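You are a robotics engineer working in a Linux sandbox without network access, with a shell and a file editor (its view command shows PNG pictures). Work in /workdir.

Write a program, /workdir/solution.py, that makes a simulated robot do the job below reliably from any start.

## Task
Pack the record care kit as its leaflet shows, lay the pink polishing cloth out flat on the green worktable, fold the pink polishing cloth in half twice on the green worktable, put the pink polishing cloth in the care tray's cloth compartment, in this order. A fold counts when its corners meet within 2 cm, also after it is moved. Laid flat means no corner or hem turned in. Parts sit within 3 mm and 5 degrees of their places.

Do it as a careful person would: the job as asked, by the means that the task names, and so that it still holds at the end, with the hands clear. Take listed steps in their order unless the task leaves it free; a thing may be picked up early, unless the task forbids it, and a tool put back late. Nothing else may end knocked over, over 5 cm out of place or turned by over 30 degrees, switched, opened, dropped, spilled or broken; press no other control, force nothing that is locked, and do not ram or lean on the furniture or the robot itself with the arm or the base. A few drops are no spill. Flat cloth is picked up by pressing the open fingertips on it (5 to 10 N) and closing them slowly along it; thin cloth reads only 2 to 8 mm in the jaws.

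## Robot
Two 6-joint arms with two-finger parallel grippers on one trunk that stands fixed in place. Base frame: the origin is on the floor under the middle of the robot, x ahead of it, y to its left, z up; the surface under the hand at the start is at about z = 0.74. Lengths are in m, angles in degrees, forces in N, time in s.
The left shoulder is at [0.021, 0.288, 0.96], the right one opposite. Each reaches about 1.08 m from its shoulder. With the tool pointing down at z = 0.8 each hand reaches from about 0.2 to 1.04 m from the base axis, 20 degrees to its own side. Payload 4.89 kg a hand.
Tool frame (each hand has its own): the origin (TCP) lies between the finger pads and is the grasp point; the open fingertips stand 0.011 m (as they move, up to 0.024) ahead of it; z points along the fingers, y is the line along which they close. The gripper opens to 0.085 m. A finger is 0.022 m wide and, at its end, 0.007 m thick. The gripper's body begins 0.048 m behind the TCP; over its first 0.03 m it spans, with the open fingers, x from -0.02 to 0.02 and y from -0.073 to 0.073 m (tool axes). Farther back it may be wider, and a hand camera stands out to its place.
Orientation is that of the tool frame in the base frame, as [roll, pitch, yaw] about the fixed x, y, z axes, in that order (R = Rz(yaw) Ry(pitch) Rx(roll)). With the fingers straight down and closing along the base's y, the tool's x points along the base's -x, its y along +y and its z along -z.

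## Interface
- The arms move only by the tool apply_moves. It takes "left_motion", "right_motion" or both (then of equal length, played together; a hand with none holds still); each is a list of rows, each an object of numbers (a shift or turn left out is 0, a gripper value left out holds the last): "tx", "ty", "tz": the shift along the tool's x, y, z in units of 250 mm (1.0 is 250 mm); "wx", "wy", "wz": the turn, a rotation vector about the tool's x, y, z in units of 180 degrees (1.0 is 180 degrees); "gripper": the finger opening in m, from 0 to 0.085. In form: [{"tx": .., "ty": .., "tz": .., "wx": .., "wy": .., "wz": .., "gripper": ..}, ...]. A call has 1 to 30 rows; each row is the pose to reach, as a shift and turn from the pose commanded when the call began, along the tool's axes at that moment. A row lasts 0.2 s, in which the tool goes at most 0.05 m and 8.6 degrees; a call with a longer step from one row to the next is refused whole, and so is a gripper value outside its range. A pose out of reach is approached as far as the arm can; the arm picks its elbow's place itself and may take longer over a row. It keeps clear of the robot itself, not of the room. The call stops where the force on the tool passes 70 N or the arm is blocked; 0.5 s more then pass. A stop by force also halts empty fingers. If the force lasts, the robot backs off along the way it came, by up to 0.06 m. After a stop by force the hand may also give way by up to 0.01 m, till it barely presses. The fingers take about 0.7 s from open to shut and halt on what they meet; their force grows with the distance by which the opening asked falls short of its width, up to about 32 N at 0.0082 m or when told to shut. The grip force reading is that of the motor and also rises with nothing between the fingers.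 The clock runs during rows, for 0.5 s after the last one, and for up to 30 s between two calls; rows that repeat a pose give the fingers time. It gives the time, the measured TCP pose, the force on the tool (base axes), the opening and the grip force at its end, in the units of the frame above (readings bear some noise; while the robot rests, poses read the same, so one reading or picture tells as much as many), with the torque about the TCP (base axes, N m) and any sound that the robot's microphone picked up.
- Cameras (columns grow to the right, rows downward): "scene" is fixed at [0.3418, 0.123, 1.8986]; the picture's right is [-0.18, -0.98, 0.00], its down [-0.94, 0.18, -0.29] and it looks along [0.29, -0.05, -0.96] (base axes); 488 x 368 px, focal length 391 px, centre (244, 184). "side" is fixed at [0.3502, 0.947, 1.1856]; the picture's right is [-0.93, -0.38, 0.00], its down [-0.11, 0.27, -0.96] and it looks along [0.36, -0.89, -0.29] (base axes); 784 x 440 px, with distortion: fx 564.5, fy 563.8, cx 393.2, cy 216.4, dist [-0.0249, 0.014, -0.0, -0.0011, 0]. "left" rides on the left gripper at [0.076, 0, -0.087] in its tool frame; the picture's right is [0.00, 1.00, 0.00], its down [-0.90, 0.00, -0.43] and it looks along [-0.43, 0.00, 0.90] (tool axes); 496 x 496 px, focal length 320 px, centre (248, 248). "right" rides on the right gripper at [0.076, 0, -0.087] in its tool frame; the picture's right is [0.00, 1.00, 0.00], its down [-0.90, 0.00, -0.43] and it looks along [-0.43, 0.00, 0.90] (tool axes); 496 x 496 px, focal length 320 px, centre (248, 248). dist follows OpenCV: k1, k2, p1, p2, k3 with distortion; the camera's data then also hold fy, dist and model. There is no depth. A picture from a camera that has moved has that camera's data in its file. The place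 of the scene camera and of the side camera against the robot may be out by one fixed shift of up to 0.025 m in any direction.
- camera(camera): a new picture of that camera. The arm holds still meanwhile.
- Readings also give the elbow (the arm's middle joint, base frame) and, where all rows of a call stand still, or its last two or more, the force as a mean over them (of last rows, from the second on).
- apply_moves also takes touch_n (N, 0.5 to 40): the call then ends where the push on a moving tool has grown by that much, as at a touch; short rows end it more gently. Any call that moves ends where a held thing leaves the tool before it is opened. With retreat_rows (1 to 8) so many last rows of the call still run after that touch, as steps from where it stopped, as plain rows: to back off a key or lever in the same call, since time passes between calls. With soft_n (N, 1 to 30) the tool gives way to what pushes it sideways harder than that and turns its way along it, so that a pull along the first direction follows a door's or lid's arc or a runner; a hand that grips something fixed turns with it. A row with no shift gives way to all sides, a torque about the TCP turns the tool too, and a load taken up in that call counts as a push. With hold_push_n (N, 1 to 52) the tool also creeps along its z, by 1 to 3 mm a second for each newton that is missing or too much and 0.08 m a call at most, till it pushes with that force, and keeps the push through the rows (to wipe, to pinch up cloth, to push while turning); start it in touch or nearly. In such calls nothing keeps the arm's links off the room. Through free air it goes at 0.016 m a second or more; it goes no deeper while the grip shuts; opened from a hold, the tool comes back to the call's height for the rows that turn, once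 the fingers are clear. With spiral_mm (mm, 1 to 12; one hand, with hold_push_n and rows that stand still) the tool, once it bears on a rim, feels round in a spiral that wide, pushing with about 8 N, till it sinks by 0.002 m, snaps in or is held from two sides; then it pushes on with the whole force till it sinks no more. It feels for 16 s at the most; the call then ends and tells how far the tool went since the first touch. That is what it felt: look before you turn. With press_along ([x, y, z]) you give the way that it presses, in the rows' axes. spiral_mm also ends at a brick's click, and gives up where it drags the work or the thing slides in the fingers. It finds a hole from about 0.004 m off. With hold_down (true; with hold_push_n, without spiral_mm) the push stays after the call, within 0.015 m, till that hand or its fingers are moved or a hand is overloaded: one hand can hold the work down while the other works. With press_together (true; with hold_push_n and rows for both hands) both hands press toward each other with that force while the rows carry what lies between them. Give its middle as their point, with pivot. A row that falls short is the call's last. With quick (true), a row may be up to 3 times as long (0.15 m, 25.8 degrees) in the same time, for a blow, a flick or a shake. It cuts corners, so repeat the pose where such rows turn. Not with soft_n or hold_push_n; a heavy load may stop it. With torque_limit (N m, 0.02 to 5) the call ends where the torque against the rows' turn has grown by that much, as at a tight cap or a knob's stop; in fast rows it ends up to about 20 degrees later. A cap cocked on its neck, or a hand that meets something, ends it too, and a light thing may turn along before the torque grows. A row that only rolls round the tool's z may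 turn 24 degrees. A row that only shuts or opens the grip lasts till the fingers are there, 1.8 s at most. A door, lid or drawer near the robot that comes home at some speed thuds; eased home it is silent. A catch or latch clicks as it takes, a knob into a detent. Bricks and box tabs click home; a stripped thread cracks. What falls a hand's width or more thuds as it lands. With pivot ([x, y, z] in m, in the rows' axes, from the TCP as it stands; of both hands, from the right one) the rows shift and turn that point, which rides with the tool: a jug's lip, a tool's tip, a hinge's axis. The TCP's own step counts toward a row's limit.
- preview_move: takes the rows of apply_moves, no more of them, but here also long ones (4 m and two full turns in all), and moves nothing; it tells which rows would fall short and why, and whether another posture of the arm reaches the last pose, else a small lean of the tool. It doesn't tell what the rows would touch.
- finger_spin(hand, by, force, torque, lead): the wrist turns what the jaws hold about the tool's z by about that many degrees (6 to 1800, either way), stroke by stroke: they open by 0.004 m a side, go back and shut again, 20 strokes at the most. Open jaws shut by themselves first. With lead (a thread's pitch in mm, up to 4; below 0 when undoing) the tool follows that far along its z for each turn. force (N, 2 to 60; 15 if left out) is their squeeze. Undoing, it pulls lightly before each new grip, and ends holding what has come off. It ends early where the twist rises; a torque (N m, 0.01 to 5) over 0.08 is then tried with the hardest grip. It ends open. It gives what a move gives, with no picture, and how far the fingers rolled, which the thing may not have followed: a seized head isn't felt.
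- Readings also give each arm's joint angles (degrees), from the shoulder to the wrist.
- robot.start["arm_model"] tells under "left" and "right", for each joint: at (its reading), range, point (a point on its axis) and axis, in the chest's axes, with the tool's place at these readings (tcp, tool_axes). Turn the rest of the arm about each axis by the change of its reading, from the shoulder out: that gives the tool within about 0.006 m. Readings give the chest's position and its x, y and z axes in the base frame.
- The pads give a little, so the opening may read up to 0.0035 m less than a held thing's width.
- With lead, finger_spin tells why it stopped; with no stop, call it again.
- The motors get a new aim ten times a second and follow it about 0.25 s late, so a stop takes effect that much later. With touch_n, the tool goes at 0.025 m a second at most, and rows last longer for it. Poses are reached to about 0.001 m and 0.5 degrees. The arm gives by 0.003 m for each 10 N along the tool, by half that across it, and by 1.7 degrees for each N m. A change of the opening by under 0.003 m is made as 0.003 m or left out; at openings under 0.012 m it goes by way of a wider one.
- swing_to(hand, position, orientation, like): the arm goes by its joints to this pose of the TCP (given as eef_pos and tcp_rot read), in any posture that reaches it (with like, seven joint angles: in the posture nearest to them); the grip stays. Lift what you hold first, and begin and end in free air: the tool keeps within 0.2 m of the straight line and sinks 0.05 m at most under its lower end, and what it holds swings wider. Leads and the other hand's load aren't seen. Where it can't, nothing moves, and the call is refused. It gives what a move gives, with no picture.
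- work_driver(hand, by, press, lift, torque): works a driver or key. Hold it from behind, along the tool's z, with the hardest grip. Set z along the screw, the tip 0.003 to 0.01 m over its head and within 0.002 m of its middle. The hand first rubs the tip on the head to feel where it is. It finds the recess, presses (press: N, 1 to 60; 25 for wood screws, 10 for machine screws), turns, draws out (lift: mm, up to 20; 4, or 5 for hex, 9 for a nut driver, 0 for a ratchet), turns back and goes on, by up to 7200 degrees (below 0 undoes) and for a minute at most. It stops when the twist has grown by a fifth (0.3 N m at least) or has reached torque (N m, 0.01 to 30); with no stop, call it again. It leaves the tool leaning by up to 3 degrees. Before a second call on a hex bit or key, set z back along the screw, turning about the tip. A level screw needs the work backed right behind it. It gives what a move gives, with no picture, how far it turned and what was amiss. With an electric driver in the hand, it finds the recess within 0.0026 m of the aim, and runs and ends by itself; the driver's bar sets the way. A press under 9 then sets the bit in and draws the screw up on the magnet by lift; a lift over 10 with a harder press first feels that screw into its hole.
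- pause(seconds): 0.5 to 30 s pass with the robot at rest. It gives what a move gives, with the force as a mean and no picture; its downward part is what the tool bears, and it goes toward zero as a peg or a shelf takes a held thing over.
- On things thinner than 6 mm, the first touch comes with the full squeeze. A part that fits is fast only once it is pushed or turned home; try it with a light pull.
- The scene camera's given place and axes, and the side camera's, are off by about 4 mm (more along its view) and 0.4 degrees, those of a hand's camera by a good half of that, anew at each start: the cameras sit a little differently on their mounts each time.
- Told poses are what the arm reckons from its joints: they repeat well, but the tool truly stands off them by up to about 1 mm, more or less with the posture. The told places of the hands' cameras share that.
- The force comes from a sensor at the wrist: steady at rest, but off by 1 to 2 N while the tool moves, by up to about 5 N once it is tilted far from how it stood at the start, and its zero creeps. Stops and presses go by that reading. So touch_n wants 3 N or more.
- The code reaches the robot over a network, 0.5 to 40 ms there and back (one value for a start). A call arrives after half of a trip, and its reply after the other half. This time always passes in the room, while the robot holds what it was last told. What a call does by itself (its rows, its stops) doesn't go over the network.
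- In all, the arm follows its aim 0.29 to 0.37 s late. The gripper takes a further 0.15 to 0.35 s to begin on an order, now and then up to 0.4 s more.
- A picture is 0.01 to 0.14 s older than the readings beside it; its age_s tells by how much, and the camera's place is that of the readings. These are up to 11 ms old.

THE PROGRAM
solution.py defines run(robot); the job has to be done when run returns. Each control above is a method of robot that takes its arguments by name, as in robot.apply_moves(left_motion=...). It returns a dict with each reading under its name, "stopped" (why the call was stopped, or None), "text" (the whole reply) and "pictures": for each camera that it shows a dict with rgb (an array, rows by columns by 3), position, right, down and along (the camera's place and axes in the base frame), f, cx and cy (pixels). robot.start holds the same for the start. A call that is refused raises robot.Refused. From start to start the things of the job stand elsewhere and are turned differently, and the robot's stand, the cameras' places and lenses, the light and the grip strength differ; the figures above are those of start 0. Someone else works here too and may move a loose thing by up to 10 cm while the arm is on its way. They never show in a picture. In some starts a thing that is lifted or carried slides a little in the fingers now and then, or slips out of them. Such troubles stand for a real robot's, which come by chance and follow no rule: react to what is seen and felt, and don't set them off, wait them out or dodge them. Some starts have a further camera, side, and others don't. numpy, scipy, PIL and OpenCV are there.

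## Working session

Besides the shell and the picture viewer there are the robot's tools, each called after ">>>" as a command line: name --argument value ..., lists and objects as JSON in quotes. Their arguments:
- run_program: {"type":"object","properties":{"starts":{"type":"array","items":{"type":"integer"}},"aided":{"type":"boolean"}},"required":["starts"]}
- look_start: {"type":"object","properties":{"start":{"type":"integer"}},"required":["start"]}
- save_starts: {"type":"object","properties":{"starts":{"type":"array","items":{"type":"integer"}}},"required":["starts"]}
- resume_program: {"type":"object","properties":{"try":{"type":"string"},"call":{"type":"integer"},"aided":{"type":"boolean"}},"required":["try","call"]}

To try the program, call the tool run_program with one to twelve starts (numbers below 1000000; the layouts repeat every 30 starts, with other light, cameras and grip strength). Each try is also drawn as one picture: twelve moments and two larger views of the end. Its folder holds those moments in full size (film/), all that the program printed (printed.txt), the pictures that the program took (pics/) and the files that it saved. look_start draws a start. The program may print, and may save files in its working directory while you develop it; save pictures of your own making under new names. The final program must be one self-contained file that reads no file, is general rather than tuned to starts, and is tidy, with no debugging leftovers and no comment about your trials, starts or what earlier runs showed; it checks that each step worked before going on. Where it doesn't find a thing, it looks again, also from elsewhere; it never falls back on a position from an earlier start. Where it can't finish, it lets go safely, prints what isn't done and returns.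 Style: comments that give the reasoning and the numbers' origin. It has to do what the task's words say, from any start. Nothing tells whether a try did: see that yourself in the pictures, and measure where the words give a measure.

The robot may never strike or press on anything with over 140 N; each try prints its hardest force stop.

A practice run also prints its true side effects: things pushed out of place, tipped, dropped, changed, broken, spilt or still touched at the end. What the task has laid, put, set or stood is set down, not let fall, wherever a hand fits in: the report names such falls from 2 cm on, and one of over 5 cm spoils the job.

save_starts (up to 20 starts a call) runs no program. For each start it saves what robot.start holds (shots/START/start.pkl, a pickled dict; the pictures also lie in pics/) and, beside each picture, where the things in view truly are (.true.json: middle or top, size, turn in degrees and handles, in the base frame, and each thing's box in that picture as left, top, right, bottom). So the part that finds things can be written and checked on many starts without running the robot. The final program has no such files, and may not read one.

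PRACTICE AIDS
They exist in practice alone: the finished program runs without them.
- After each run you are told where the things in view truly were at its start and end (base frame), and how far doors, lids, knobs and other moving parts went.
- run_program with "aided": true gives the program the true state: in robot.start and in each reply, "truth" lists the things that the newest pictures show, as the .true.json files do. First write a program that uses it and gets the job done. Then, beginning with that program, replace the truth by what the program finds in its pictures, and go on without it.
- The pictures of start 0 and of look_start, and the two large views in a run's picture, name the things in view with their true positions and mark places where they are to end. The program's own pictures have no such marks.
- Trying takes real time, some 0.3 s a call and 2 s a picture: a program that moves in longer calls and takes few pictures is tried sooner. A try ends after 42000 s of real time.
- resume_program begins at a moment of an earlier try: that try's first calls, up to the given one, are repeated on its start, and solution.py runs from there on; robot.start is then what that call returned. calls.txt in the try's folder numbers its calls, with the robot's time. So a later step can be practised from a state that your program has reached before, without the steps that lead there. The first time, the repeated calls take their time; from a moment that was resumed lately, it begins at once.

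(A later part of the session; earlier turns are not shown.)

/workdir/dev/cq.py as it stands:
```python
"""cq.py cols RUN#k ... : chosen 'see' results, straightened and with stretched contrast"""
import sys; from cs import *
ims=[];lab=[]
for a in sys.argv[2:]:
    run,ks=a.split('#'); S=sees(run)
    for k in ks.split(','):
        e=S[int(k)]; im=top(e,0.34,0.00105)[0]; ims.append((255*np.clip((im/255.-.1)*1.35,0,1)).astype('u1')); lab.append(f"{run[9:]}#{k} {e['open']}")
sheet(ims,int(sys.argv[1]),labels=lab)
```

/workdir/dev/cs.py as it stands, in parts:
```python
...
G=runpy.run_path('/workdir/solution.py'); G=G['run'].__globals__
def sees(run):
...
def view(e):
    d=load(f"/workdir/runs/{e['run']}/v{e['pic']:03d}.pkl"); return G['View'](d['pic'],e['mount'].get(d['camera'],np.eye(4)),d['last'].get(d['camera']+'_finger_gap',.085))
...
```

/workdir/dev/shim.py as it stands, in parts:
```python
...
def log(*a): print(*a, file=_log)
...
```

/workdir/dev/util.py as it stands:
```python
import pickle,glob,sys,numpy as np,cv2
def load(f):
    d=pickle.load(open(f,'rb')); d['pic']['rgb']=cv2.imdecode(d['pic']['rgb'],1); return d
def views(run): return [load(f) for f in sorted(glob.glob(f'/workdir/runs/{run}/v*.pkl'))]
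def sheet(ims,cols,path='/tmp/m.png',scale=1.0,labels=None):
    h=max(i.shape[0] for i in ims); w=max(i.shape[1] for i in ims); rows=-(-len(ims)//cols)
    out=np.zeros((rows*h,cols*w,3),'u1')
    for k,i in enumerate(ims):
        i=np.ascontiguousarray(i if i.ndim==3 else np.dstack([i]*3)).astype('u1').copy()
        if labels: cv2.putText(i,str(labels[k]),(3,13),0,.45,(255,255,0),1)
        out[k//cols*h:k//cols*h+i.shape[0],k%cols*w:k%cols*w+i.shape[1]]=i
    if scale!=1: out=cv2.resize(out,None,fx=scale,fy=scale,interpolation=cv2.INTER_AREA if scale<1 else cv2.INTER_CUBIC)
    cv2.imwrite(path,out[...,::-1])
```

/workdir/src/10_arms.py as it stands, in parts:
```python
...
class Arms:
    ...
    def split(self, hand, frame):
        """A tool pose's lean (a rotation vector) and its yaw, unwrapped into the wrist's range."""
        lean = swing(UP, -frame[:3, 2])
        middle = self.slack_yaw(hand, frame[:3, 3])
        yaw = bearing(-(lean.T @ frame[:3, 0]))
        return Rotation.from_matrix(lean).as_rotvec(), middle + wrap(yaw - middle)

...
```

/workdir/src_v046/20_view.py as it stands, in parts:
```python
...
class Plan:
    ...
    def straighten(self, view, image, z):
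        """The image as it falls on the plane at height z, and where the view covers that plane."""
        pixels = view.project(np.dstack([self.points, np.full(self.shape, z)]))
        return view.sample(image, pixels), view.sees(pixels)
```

```bash
cd /workdir; python - <<'E'
import glob,re,numpy as np
for f in sorted(glob.glob('runs/04[0-9]_start*/log.txt')+glob.glob('runs/03[6-9]_start*/log.txt')):
    o=[]
    for l in open(f):
        if l.startswith('CLOTH see'):
            w=l.split()
            try: op=float(w[7]); d=[int(x) for x in w[11:15]]; dg=[int(x) for x in w[16:18]]
            except Exception: continue
            if op<0.88: o.append('.'); continue
            t=[k for k in range(4) if d[k]<238 and d[k-1]<238 and dg[k%2]<332]
            o.append(''.join(map(str,t)) if t else '-')
    if any(x not in '.-' for x in o): print(f[5:-8],' '.join(o))
E
```

```text
036_start16 . . . . 1 .
036_start6 . . . . . 3
040_start12 . . . . . . . . 3 .
040_start26 . . 3 . . .
046_start1 . . - - . . . . . . . 1 3 - 3 13 3 3 3 3
046_start15 . . - - - - - 3 - - - - - - - . . . . . . .
046_start18 . . - - . . . . . . . . . . . . 1 . . .
049_start38 . . 3 3 3 3 3 3 3 3 3 3 . . . .
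049_start40 . . . . . 0 0 - - . . .
049_start42 . . . . . . . . . . 23 .
049_start43 . - 3 3 3 3 3 3 3 3 . 3 3 . .
049_start47 . . . . . 1 13 13 1 13 3 3 - 13 .
```

```bash
cd /workdir; grep -E "pic v" runs/049_start38/log.txt | sed -n '/pull/,$p' | head -14; cd dev; python - <<'E'
from cs import *
from util import *
ims=[];lab=[]
for run,k,c in (('049_start38',1,3),('049_start38',2,3),('049_start38',3,3),('049_start38',5,3),('049_start43',1,3),('049_start43',2,3),('049_start43',4,3),('049_start43',7,1),('049_start47',11,3),('049_start47',11,1),('049_start47',12,3),('049_start47',13,3)):
    e=sees(run)[k]; V=view(e); mid=e['C'][c,:2]; P=G['Plan'](mid-.06,mid+.06,.0004)
    im=P.straighten(V,V.rgb,.742)[0][::-1,::-1]; g=im[...,0]; lo,hi=np.percentile(g,2),np.percentile(g,99.5)
    ims.append(np.ascontiguousarray((255*np.clip((im-0.3*lo)/(hi-0.3*lo),0,1)).astype('u1'))); lab.append(f'{run[9:]}#{k} c{c} z{1000*e["C"][c,2]:.0f}')
sheet(ims,4,labels=lab)
E
```

```text
(no output)
```

View /tmp/m.png

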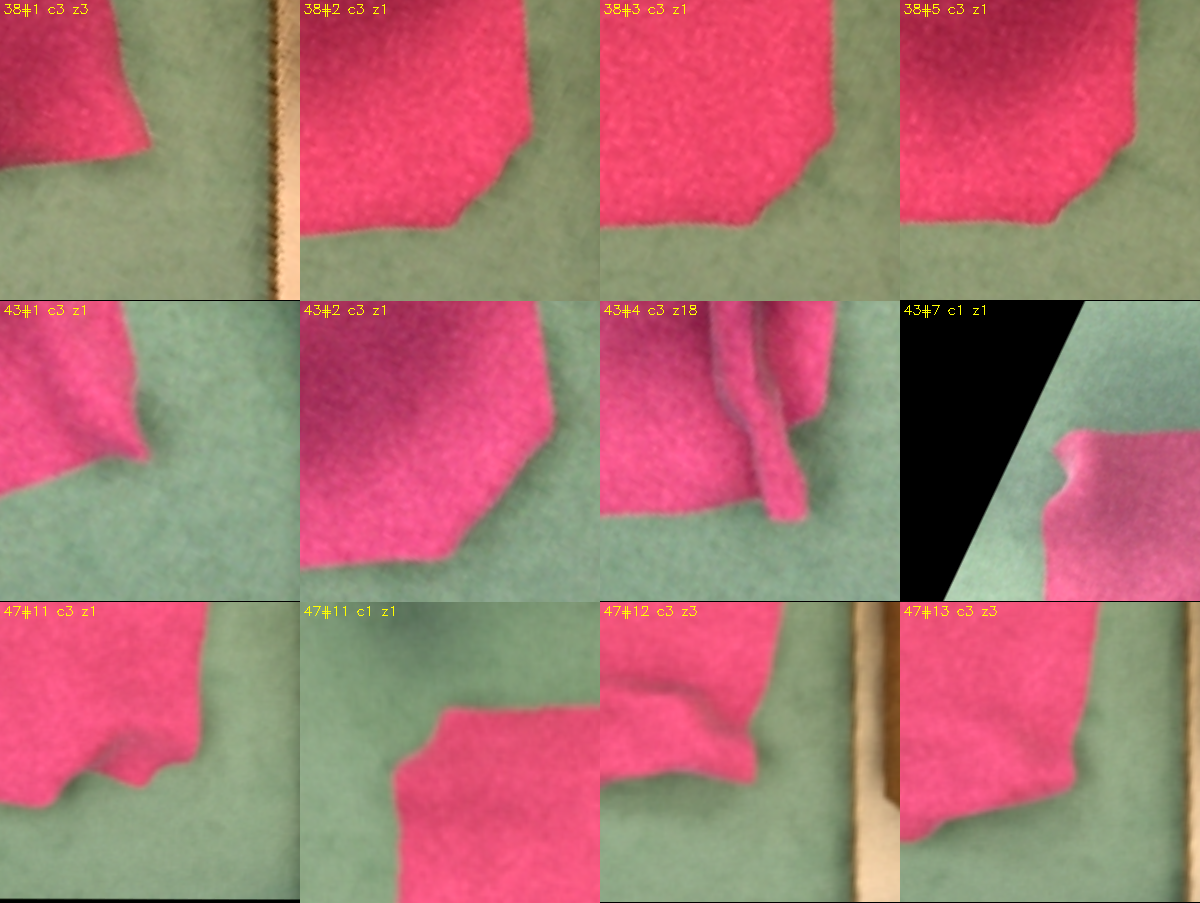

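```bash
cd /workdir; for d in $(ls -d runs/046_start* runs/049_start* | sort -V); do echo "${d#runs/}: $(sed -n '/^SPOT/,$p' $d/log.txt | grep -E "^CLOTH (see|hanging)|GRIP|^> (pull|draw)|PINCH" | python3 -c "
import sys,re,numpy as np
o=[];n=0
for l in sys.stdin:
    w=l.split()
    if w[0]=='CLOTH':
        C=np.array([[float(x) for x in c.split(',')] for c in w[2:6]])
        if w[1]=='see':
            n+=1; o.append(w[7]+('['+' '.join(w[11:15])+']' if n>1 else ''))
            if n==3: break
        else: o.append('hang['+' '.join(w[11:15])+']')
    elif w[0]=='GRIP': o+=w[1:3]
    elif w[1]=='pull':
        p=np.array([float(x) for x in re.findall(r'-?[0-9.]+',l)[:2]])*1000; d=np.linalg.norm(C[:,:2]-p,axis=1); o.append('pull%d/%.0f'%(d.argmin(),d.min()))
    elif w[1]=='draw': o.append(w[2].split(',')[-1][0])
print(' '.join(o))")"; done
```

```text
046_start1: 0.32 pull3/4 F 0.81[122 252 251 251] hang[217 239 219 253] l:1/14 r:2/3 0.94[243 245 241 259]
046_start3: 0.32 pull3/2 F 0.76[92 253 251 247] hang[219 235 226 248] l:1/15 r:2/10 0.93[244 240 235 257]
046_start5: 0.32 pull3/1 F 0.94[253 233 252 248] hang[231 226 253 201] l:1/11 r:0/7 0.96[247 232 259 242]
046_start7: 0.28 pull3/3 F 0.83[130 251 253 250] hang[241 233 213 251] l:1/10 r:2/2 0.99[253 249 247 259]
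046_start9: 0.31 pull3/2 F 0.82[125 251 252 249] hang[212 241 220 254] l:1/12 r:2/1 0.91[245 246 232 258]
046_start12: 0.3 pull2/82 F 0.34[58 204 160 187] hang[203 228 199 214] l:0/19 r:2/14 0.44[92 181 218 222]
046_start15: 0.3 pull3/15 F 0.8[133 252 203 248] hang[222 240 223 245] l:1/2 r:2/20 0.98[252 251 248 256]
046_start18: 0.34 pull3/8 F 0.83[176 249 252 246] hang[228 225 221 249] l:1/18 r:2/7 0.9[244 228 233 255]
046_start21: 0.31 pull3/1 F 0.81[121 250 251 249] hang[222 238 225 255] l:1/17 r:2/6 0.97[249 249 241 258]
046_start24: 0.28 pull3/21 F 0.76[109 253 220 250] hang[221 236 223 241] l:1/2 r:2/17 0.97[252 249 244 259]
046_start27: 0.32 pull3/1 F 0.81[112 250 250 249] hang[215 244 218 256] l:1/14 r:2/4 0.91[246 246 238 258]
046_start28: 0.35 pull3/2 F 0.74[60 235 254 243] 0.7[64 231 247 239]
049_start30: 0.26 pull3/12 F 0.3[40 133 157 244] hang[54 193 239 216] l:0/24 r:2/22 0.42[44 197 222 208]
049_start32: 0.3 pull0/11 F 0.51[233 126 187 133] hang[229 229 246 149] l:1/11 r:0/4 0.76[241 236 255 159]
049_start34: 0.36 pull3/1 F 0.82[139 252 252 242] hang[224 239 217 255] l:1/15 r:2/3 0.95[253 249 231 258]
049_start36: 0.33 pull3/1 F 0.7[80 252 252 243] hang[228 220 242 202] l:2/6 r:3/12 0.86[234 247 244 184]
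049_start38: 0.33 pull3/2 F 0.81[168 244 251 248] hang[251 236 222 240] l:1/14 r:2/19 0.96[252 243 221 228]
049_start40: 0.25 pull2/59 F 0.35[55 226 127 115] hang[93 242 135 191] l:0/16 r:2/30 0.4[115 227 103 170]
049_start42: 0.3 pull2/82 F 0.34[58 206 161 181] hang[154 229 207 220] l:0/24 r:2/8 0.45[58 204 217 208]
049_start43: 0.33 pull3/4 F 0.96[255 244 250 240] hang[239 233 232 242] l:1/12 r:2/22 0.95[251 243 211 223]
049_start46: 0.28 pull0/18 F 0.53[244 123 109 210] hang[241 222 153 160] l:1/13 r:0/3 0.79[249 243 188 117]
049_start47: 0.33 pull2/1 F 0.39[68 219 202 170] hang[189 209 208 229] l:0/25 r:2/2 0.47[106 176 217 224]
049_start50: 0.31 pull3/2 F 0.8[118 249 249 252] - 0.46[148 209 171 184]
049_start53: 0.3 pull3/4 F 0.79[112 252 249 238] hang[227 210 225 198] l:2/2 r:3/9 0.87[255 251 234 221]
```

```bash
cd /workdir; for s in 30 40 50 53 32 46; do echo "== $s"; grep -B400 -m1 "^> fold_once" runs/049_start$s/log.txt | grep "CLOTH see" | tail -1 | cut -c7-110; awk '/^> fold_once/{f=1} f&&/PINCH|CLOTH hanging|CLOTH see|OUT/{print} f&&/OUT/{exit}' runs/049_start$s/log.txt | sed -E 's/CLOTH //' | cut -c1-100; done; cd dev; python cq.py 4 049_start30#5,6 049_start40#8,9 049_start50#6,7 049_start53#8,9 049_start32#4,5 049_start46#7,8
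```

```text
== 30
see 409,324,6 651,330,1 675,81,9 422,72,7 open 0.98 top 14 d 242 250 253 252 x 360 345
  PINCH l 534,321 g47 lean0 -> 2.7; r 548,88 g46 lean0 -> 2.7;
hanging 667,377,25 658,372,35 416,308,19 420,318,26 open 0.16 top 146 d 14 251 13 254 x 260 244
see 688,293,17 685,285,12 439,226,1 444,227,9 open 0.51 top 17 d 10 253 9 253 x 258 248
  OUT sides [129. 262. 126. 257.] span [135. 263.] area 0.509  True 691,297:0.66*0 722,171:0.57- 440
== 40
see 654,285,5 667,37,1 419,25,11 406,276,7 open 0.98 top 12 d 248 248 251 248 x 351 354
  PINCH l 531,273 g46 lean0 -> 2.8; r 541,39 g46 lean0 -> 2.8;
hanging 660,328,25 421,268,27 415,273,26 659,343,30 open 0.15 top 146 d 246 8 254 16 x 251 250
see 687,238,1 443,175,10 441,175,12 688,239,19 open 0.51 top 20 d 252 3 255 18 x 254 253
  OUT sides [125. 263. 127. 257.] span [133. 262.] area 0.505  True 722,121:0.81- 472,54:0.79- 693,2
== 50
see 778,53,5 526,89,3 544,325,5 798,307,1 open 1.0 top 18 d 255 237 255 255 x 359 349
  PINCH l 670,307 g46 lean0 -> 2.8; r 651,73 g46 lean0 -> 2.8;
hanging 456,295,19 473,300,27 704,371,29 702,370,23 open 0.16 top 147 d 19 242 6 257 x 260 239
see 478,216,1 490,219,7 729,281,7 726,284,2 open 0.52 top 17 d 14 247 7 257 x 259 245
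  OUT sides [125. 260. 127. 259.] span [132. 262.] area 0.510  True 728,280:0.85*2 761,161:0.60- 510
== 53
see 444,-31,2 451,221,1 689,227,1 687,-28,1 open 0.99 top 16 d 252 238 255 243 x 356 343
  PINCH l 573,216 g46 lean0 -> 2.6; r 567,-19 g46 lean0 -> 2.6;
hanging 407,210,29 659,265,15 671,266,39 425,213,29 open 0.15 top 147 d 258 27 252 18 x 270 240
see 432,117,1 676,201,1 698,172,9 449,124,1 open 0.55 top 17 d 258 37 254 18 x 272 240
  OUT sides [142. 258. 125. 259.] span [143. 273.] area 0.533  True 722,65:0.73- 678,200:0.72*1 432,
== 32
see 576,86,1 522,336,3 771,389,2 823,148,1 open 1.0 top 8 d 256 255 247 255 x 360 355
  PINCH l 649,353 g46 lean0 -> 2.7; r 699,123 g46 lean0 -> 2.7;
hanging 458,363,25 703,433,28 706,421,20 464,355,21 open 0.16 top 146 d 255 15 251 11 x 255 252
see 480,277,4 729,343,6 729,343,4 483,276,2 open 0.52 top 11 d 258 2 255 4 x 258 255
  OUT sides [127. 260. 128. 257.] span [133. 261.] area 0.511  True 761,219:0.76- 732,342:0.68*1 479
== 46
see 715,326,6 714,69,1 463,67,8 461,321,1 open 1.0 top 10 d 257 251 254 254 x 361 357
  PINCH l 589,312 g46 lean0 -> 2.8; r 587,79 g46 lean0 -> 2.8;
hanging 715,369,19 462,318,23 460,318,25 709,369,31 open 0.16 top 146 d 258 3 254 13 x 260 252
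see 734,295,1 485,225,5 485,226,10 732,291,3 open 0.52 top 10 d 259 5 256 5 x 259 256
  OUT sides [128. 261. 128. 257.] span [133. 261.] area 0.509  True 766,171:0.75- 735,295:0.74*0 484
```

View /tmp/m.png

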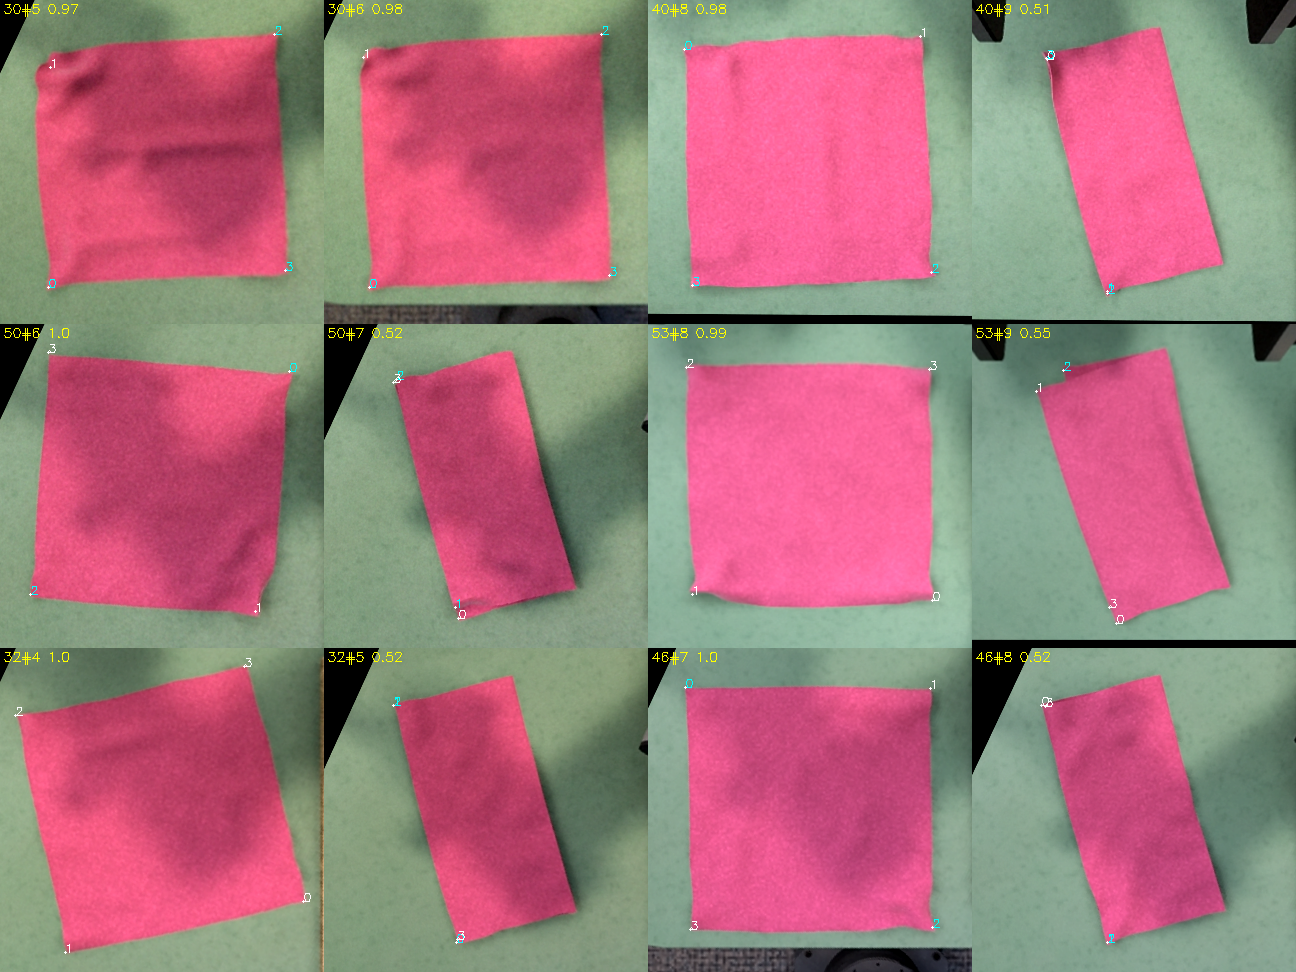

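```bash
cd /workdir; L=""; for s in 30 46 50 32 34 36 40; do echo "== $s"; awk '/^> fold_twice/{f=1} f{print} f&&/CLOTH taken/{exit}' runs/049_start$s/log.txt | tail -8 | sed -E "s/real [0-9/]+ //; s/\[[0-9]+\] apply//" | python3 -c "
import sys,re
for l in sys.stdin:
    m=re.findall(r\"\('(.)', \[([^]]*)\], \[([^]]*)\], \[([^]]*)\], ([0-9.]+)\)\",l)
    print(l.split('(')[0].strip()[:90], *['%s z%.1f F(%s) g%.1f'%(h,1000*(float(p.split(',')[2])-.74),f,1000*float(g)) for h,p,r,f,g in m])" | grep -v "pic v"; n=$(awk '/^> fold_twice/{f=1} f&&/pic v.*left/{print substr($3,2)+0; exit}' runs/049_start$s/log.txt); L="$L 049_start$s:$n,$((n+1))"; done; echo $L > /tmp/L; cd dev; python - $L <<'E'
import sys; from util import *
ims=[];lab=[]
for a in sys.argv[1:]:
    r,ns=a.split(':')
    for n in ns.split(','):
        d=load(f'/workdir/runs/{r}/v{int(n):03d}.pkl'); ims.append((255*(d['pic']['rgb'][200:380,100:400]/255.)**.7).astype('u1')); lab.append(f'{r[9:]} v{n}')
sheet(ims,4,labels=lab)
E
```

```text
== 30
4  t 292.0 l z24.9 F(-0.9, 0.2, 1.0) g46.0 r z25.6 F(0.9, 0.2, 0.1) g46.0
3  t 293.2 l z23.6 F(-1.7, 1.9, 12.5) g47.3 r z23.7 F(-0.1, -2.4, 10.3) g46.5
3  t 294.5 l z23.4 F(-1.4, 3.1, 17.0) g47.5 r z23.4 F(-1.5, -2.4, 15.7) g47.5
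3  t 295.8 l z23.2 F(-2.5, 2.5, 19.7) g48.5 r z23.4 F(-0.9, -3.4, 15.8) g47.5
8  t 304.0 l z26.4 F(-0.6, -0.4, 26.2) g7.3 r z26.3 F(-1.2, 0.5, 20.0) g4.0
2  t 305.8 l z36.3 F(0.4, 0.9, -0.2) g2.5 r z36.3 F(-0.3, 0.5, -0.4) g3.5
CLOTH taken 672,291,14 667,287,11 457,233,1 463,234,9 open 0.44 top 30 d 7 217 10 217 x 22
== 46
4  t 353.6 l z25.2 F(0.4, -0.2, 1.0) g45.5 r z25.6 F(0.0, 0.5, 0.4) g46.5
3  t 354.9 l z23.8 F(-1.6, 1.0, 13.6) g46.7 r z23.5 F(-1.0, -0.3, 9.9) g46.7
3  t 356.1 l z23.6 F(-2.2, 1.4, 16.7) g47.6 r z23.2 F(-2.1, -1.0, 15.5) g47.6
3  t 357.3 l z23.6 F(-2.2, 1.4, 16.9) g47.6 r z23.2 F(-1.5, -1.1, 15.5) g47.6
8  t 365.6 l z26.3 F(-2.6, -0.3, 22.8) g6.4 r z25.9 F(-2.6, -1.7, 20.8) g7.1
2  t 367.2 l z36.2 F(0.2, -0.2, -0.9) g2.3 r z35.8 F(0.0, 0.0, 0.2) g6.0
CLOTH taken 721,292,1 502,234,5 503,234,9 718,288,3 open 0.46 top 29 d 227 4 222 5 x 226 2
== 50
4  t 291.4 l z24.5 F(0.0, 0.5, 0.7) g45.6 r z25.1 F(0.2, 0.3, 0.3) g46.4
3  t 292.6 l z23.1 F(-2.7, 1.6, 13.7) g46.8 r z23.1 F(-0.8, -0.2, 9.8) g46.8
3  t 293.9 l z23.1 F(-0.8, 0.9, 15.9) g46.8 r z22.9 F(-1.5, -0.7, 13.3) g47.2
3  t 295.1 l z23.0 F(-3.1, 2.1, 18.7) g47.6 r z22.8 F(-0.4, -2.1, 17.2) g47.6
8  t 299.8 l z25.6 F(-1.2, -0.6, 29.8) g2.8 r z25.7 F(0.0, 2.1, 20.4) g3.2
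2  t 300.8 l z35.1 F(-0.4, -0.3, -0.1) g2.8 r z35.7 F(0.1, 1.1, -0.2) g3.2
CLOTH taken 490,220,1 503,224,6 710,278,7 710,280,3 open 0.45 top 33 d 14 214 4 228 x 228 
== 32
4  t 236.6 l z25.0 F(-0.7, 0.1, 1.6) g46.7 r z25.5 F(-0.1, -0.4, 1.5) g46.4
3  t 238.4 l z24.2 F(-1.3, 0.9, 14.2) g46.4 r z23.0 F(-0.6, -1.3, 6.9) g46.7
3  t 239.6 l z24.1 F(-1.7, 1.3, 16.3) g46.7 r z22.7 F(-2.2, -2.5, 14.2) g47.2
3  t 240.7 l z24.0 F(-2.0, 1.4, 19.1) g47.2 r z22.6 F(-2.8, -1.5, 16.0) g47.6
8  t 248.5 l z27.1 F(2.6, -1.0, 12.7) g6.4 r z25.3 F(-1.3, -3.6, 22.5) g4.0
2  t 249.5 l z37.7 F(0.2, -0.3, -0.4) g6.0 r z35.7 F(-0.1, -0.3, 0.5) g3.2
CLOTH taken 496,281,4 713,339,6 714,339,5 499,281,2 open 0.46 top 29 d 225 1 223 4 x 226 2
== 34
4  t 202.1 l z25.2 F(0.2, 0.0, 0.6) g45.5 r z24.9 F(0.4, 0.3, 0.2) g46.0
3  t 203.4 l z23.6 F(-1.9, 0.7, 13.5) g46.3 r z23.1 F(-1.1, -1.1, 8.1) g46.0
3  t 204.6 l z23.5 F(-2.1, 0.5, 17.4) g46.8 r z23.0 F(-2.3, -2.4, 13.7) g46.3
3  t 205.9 l z23.5 F(-2.1, 0.6, 17.0) g46.8 r z22.9 F(-1.6, -4.0, 17.1) g46.8
8  t 209.9 l z26.2 F(-8.1, -0.2, 38.2) g3.6 r z25.6 F(0.0, 0.3, 19.0) g3.1
2  t 211.0 l z36.2 F(-0.1, -0.1, -0.2) g3.6 r z35.7 F(0.3, 0.3, -0.4) g3.1
CLOTH taken 675,391,3 673,388,1 460,333,2 462,335,3 open 0.45 top 31 d 4 220 3 220 x 223 2
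== 36
4  t 196.4 l z51.5 F(0.7, 0.2, -0.5) g45.5 r z51.9 F(-0.8, -0.2, -0.1) g46.2
4  t 197.9 l z24.8 F(1.4, 0.1, 0.8) g45.5 r z26.0 F(-0.9, -0.1, 0.0) g46.2
3  t 199.1 l z23.7 F(-0.6, 0.7, 13.0) g46.2 r z24.1 F(-2.4, -1.2, 9.1) g46.6
3  t 200.3 l z23.6 F(-1.5, 1.1, 16.8) g46.2 r z23.9 F(-2.8, -2.0, 16.9) g47.7
8  t 208.3 l z26.3 F(-4.3, -1.0, 25.7) g4.4 r z26.6 F(-3.6, -2.7, 22.3) g4.4
2  t 209.4 l z36.7 F(0.4, 0.2, -1.4) g4.1 r z36.3 F(-0.9, 0.3, -1.0) g4.1
CLOTH taken 457,229,3 669,281,4 672,286,1 458,228,1 open 0.46 top 30 d 218 7 222 2 x 222 2
== 40
4  t 339.9 l z51.6 F(0.7, -0.1, 0.5) g45.6 r z52.6 F(-0.1, -0.1, 1.0) g46.4
4  t 341.3 l z24.9 F(0.6, -0.3, 1.0) g45.6 r z25.5 F(0.0, -0.4, 0.8) g46.4
3  t 342.5 l z23.6 F(-1.3, 1.1, 13.8) g46.8 r z24.0 F(-0.2, -0.6, 10.1) g46.4
3  t 343.8 l z23.5 F(-0.9, 2.0, 16.5) g46.8 r z23.8 F(-0.9, -0.9, 16.4) g47.2
8  t 347.8 l z26.0 F(-6.0, -0.8, 32.4) g4.4 r z26.5 F(-2.0, 0.0, 24.3) g3.6
2  t 348.8 l z36.0 F(0.2, -0.3, -0.6) g4.4 r z36.0 F(-0.2, 0.5, 0.2) g3.2
CLOTH taken 674,234,1 461,181,10 461,181,12 673,236,13 open 0.45 top 28 d 220 2 219 12 x 2
```

View /tmp/m.png

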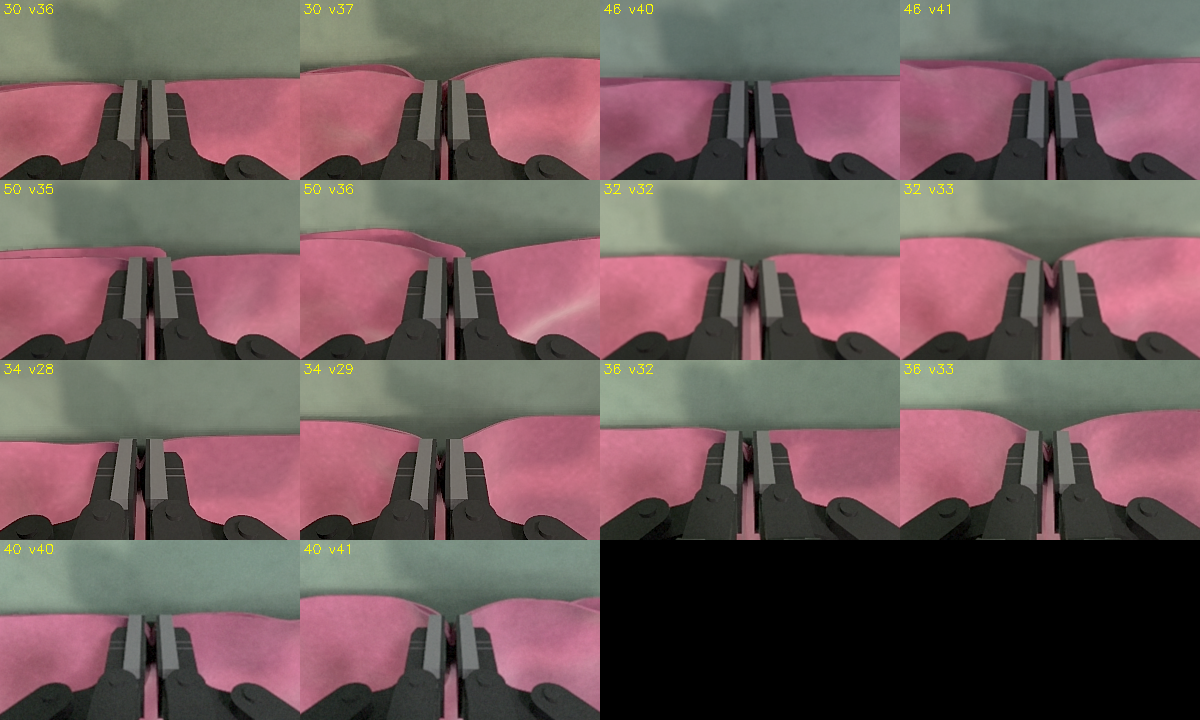

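```bash
cd /workdir; for s in 1 7 15 21 3 5 9 18 24 27 28; do echo -n "$s: "; awk '/^> fold_twice/{f=1} f&&/hold_push/{g=1} g{print} g&&/PINCH/{exit}' runs/046_start$s/log.txt | python3 -c "
import sys,re
for l in sys.stdin:
    m=re.findall(r\"\('(.)', \[([^]]*)\], \[([^]]*)\], \[([^]]*)\], ([0-9.]+)\)\",l)
    if m: print('stop' if 'stopped' in l else '', *['%s z%.1f F%s g%.1f'%(h,1000*(float(p.split(',')[2])-.74),f.split(',')[2],1000*float(g)) for h,p,r,f,g in m],end=' | ')
print()"; done
```

```text
1:  l z26.4 F 11.2 g5.3 r z26.2 F 20.0 g5.9 |  l z27.9 F -0.3 g2.4 r z26.2 F 2.7 g4.0 | 
7:  l z26.1 F 41.4 g2.8 r z25.9 F 18.6 g3.1 |  l z27.4 F 0.1 g2.8 r z26.0 F 3.2 g2.8 | 
15:  l z26.2 F 12.9 g3.1 r z26.1 F 20.7 g3.1 |  l z27.5 F 0.8 g2.7 r z26.3 F 2.7 g3.1 | 
21:  l z26.5 F 43.0 g2.7 r z26.4 F 17.3 g3.1 |  l z27.9 F 0.5 g2.7 r z26.5 F 3.5 g3.1 | 
3:  l z26.4 F 28.7 g3.2 r z25.6 F 19.0 g2.9 |  l z27.8 F 0.3 g2.9 r z25.8 F 2.6 g2.9 | 
5:  l z25.8 F 11.9 g4.9 r z26.3 F 21.0 g3.2 |  l z27.5 F -0.1 g4.9 r z26.3 F 4.1 g3.2 | 
9:  l z26.2 F 18.2 g4.8 r z25.3 F 19.7 g4.0 |  l z28.2 F 0.2 g4.4 r z25.7 F 1.0 g3.6 | 
18:  l z26.7 F 41.1 g3.6 r z25.2 F 18.6 g3.2 |  l z27.7 F 0.3 g3.6 r z25.5 F 4.3 g3.2 | 
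24:  l z26.1 F 18.7 g4.9 r z25.5 F 21.1 g3.0 |  l z27.6 F 0.1 g4.6 r z25.7 F 1.8 g3.0 | 
27:  l z26.2 F 18.9 g4.1 r z25.7 F 20.5 g3.1 |  l z28.0 F 0.1 g3.6 r z26.0 F 2.0 g3.1 | 
28:  l z26.5 F 7.3 g2.9 r z25.7 F 22.1 g3.6 |  l z27.9 F 0.3 g2.9 r z25.9 F 2.5 g3.1 | 
```

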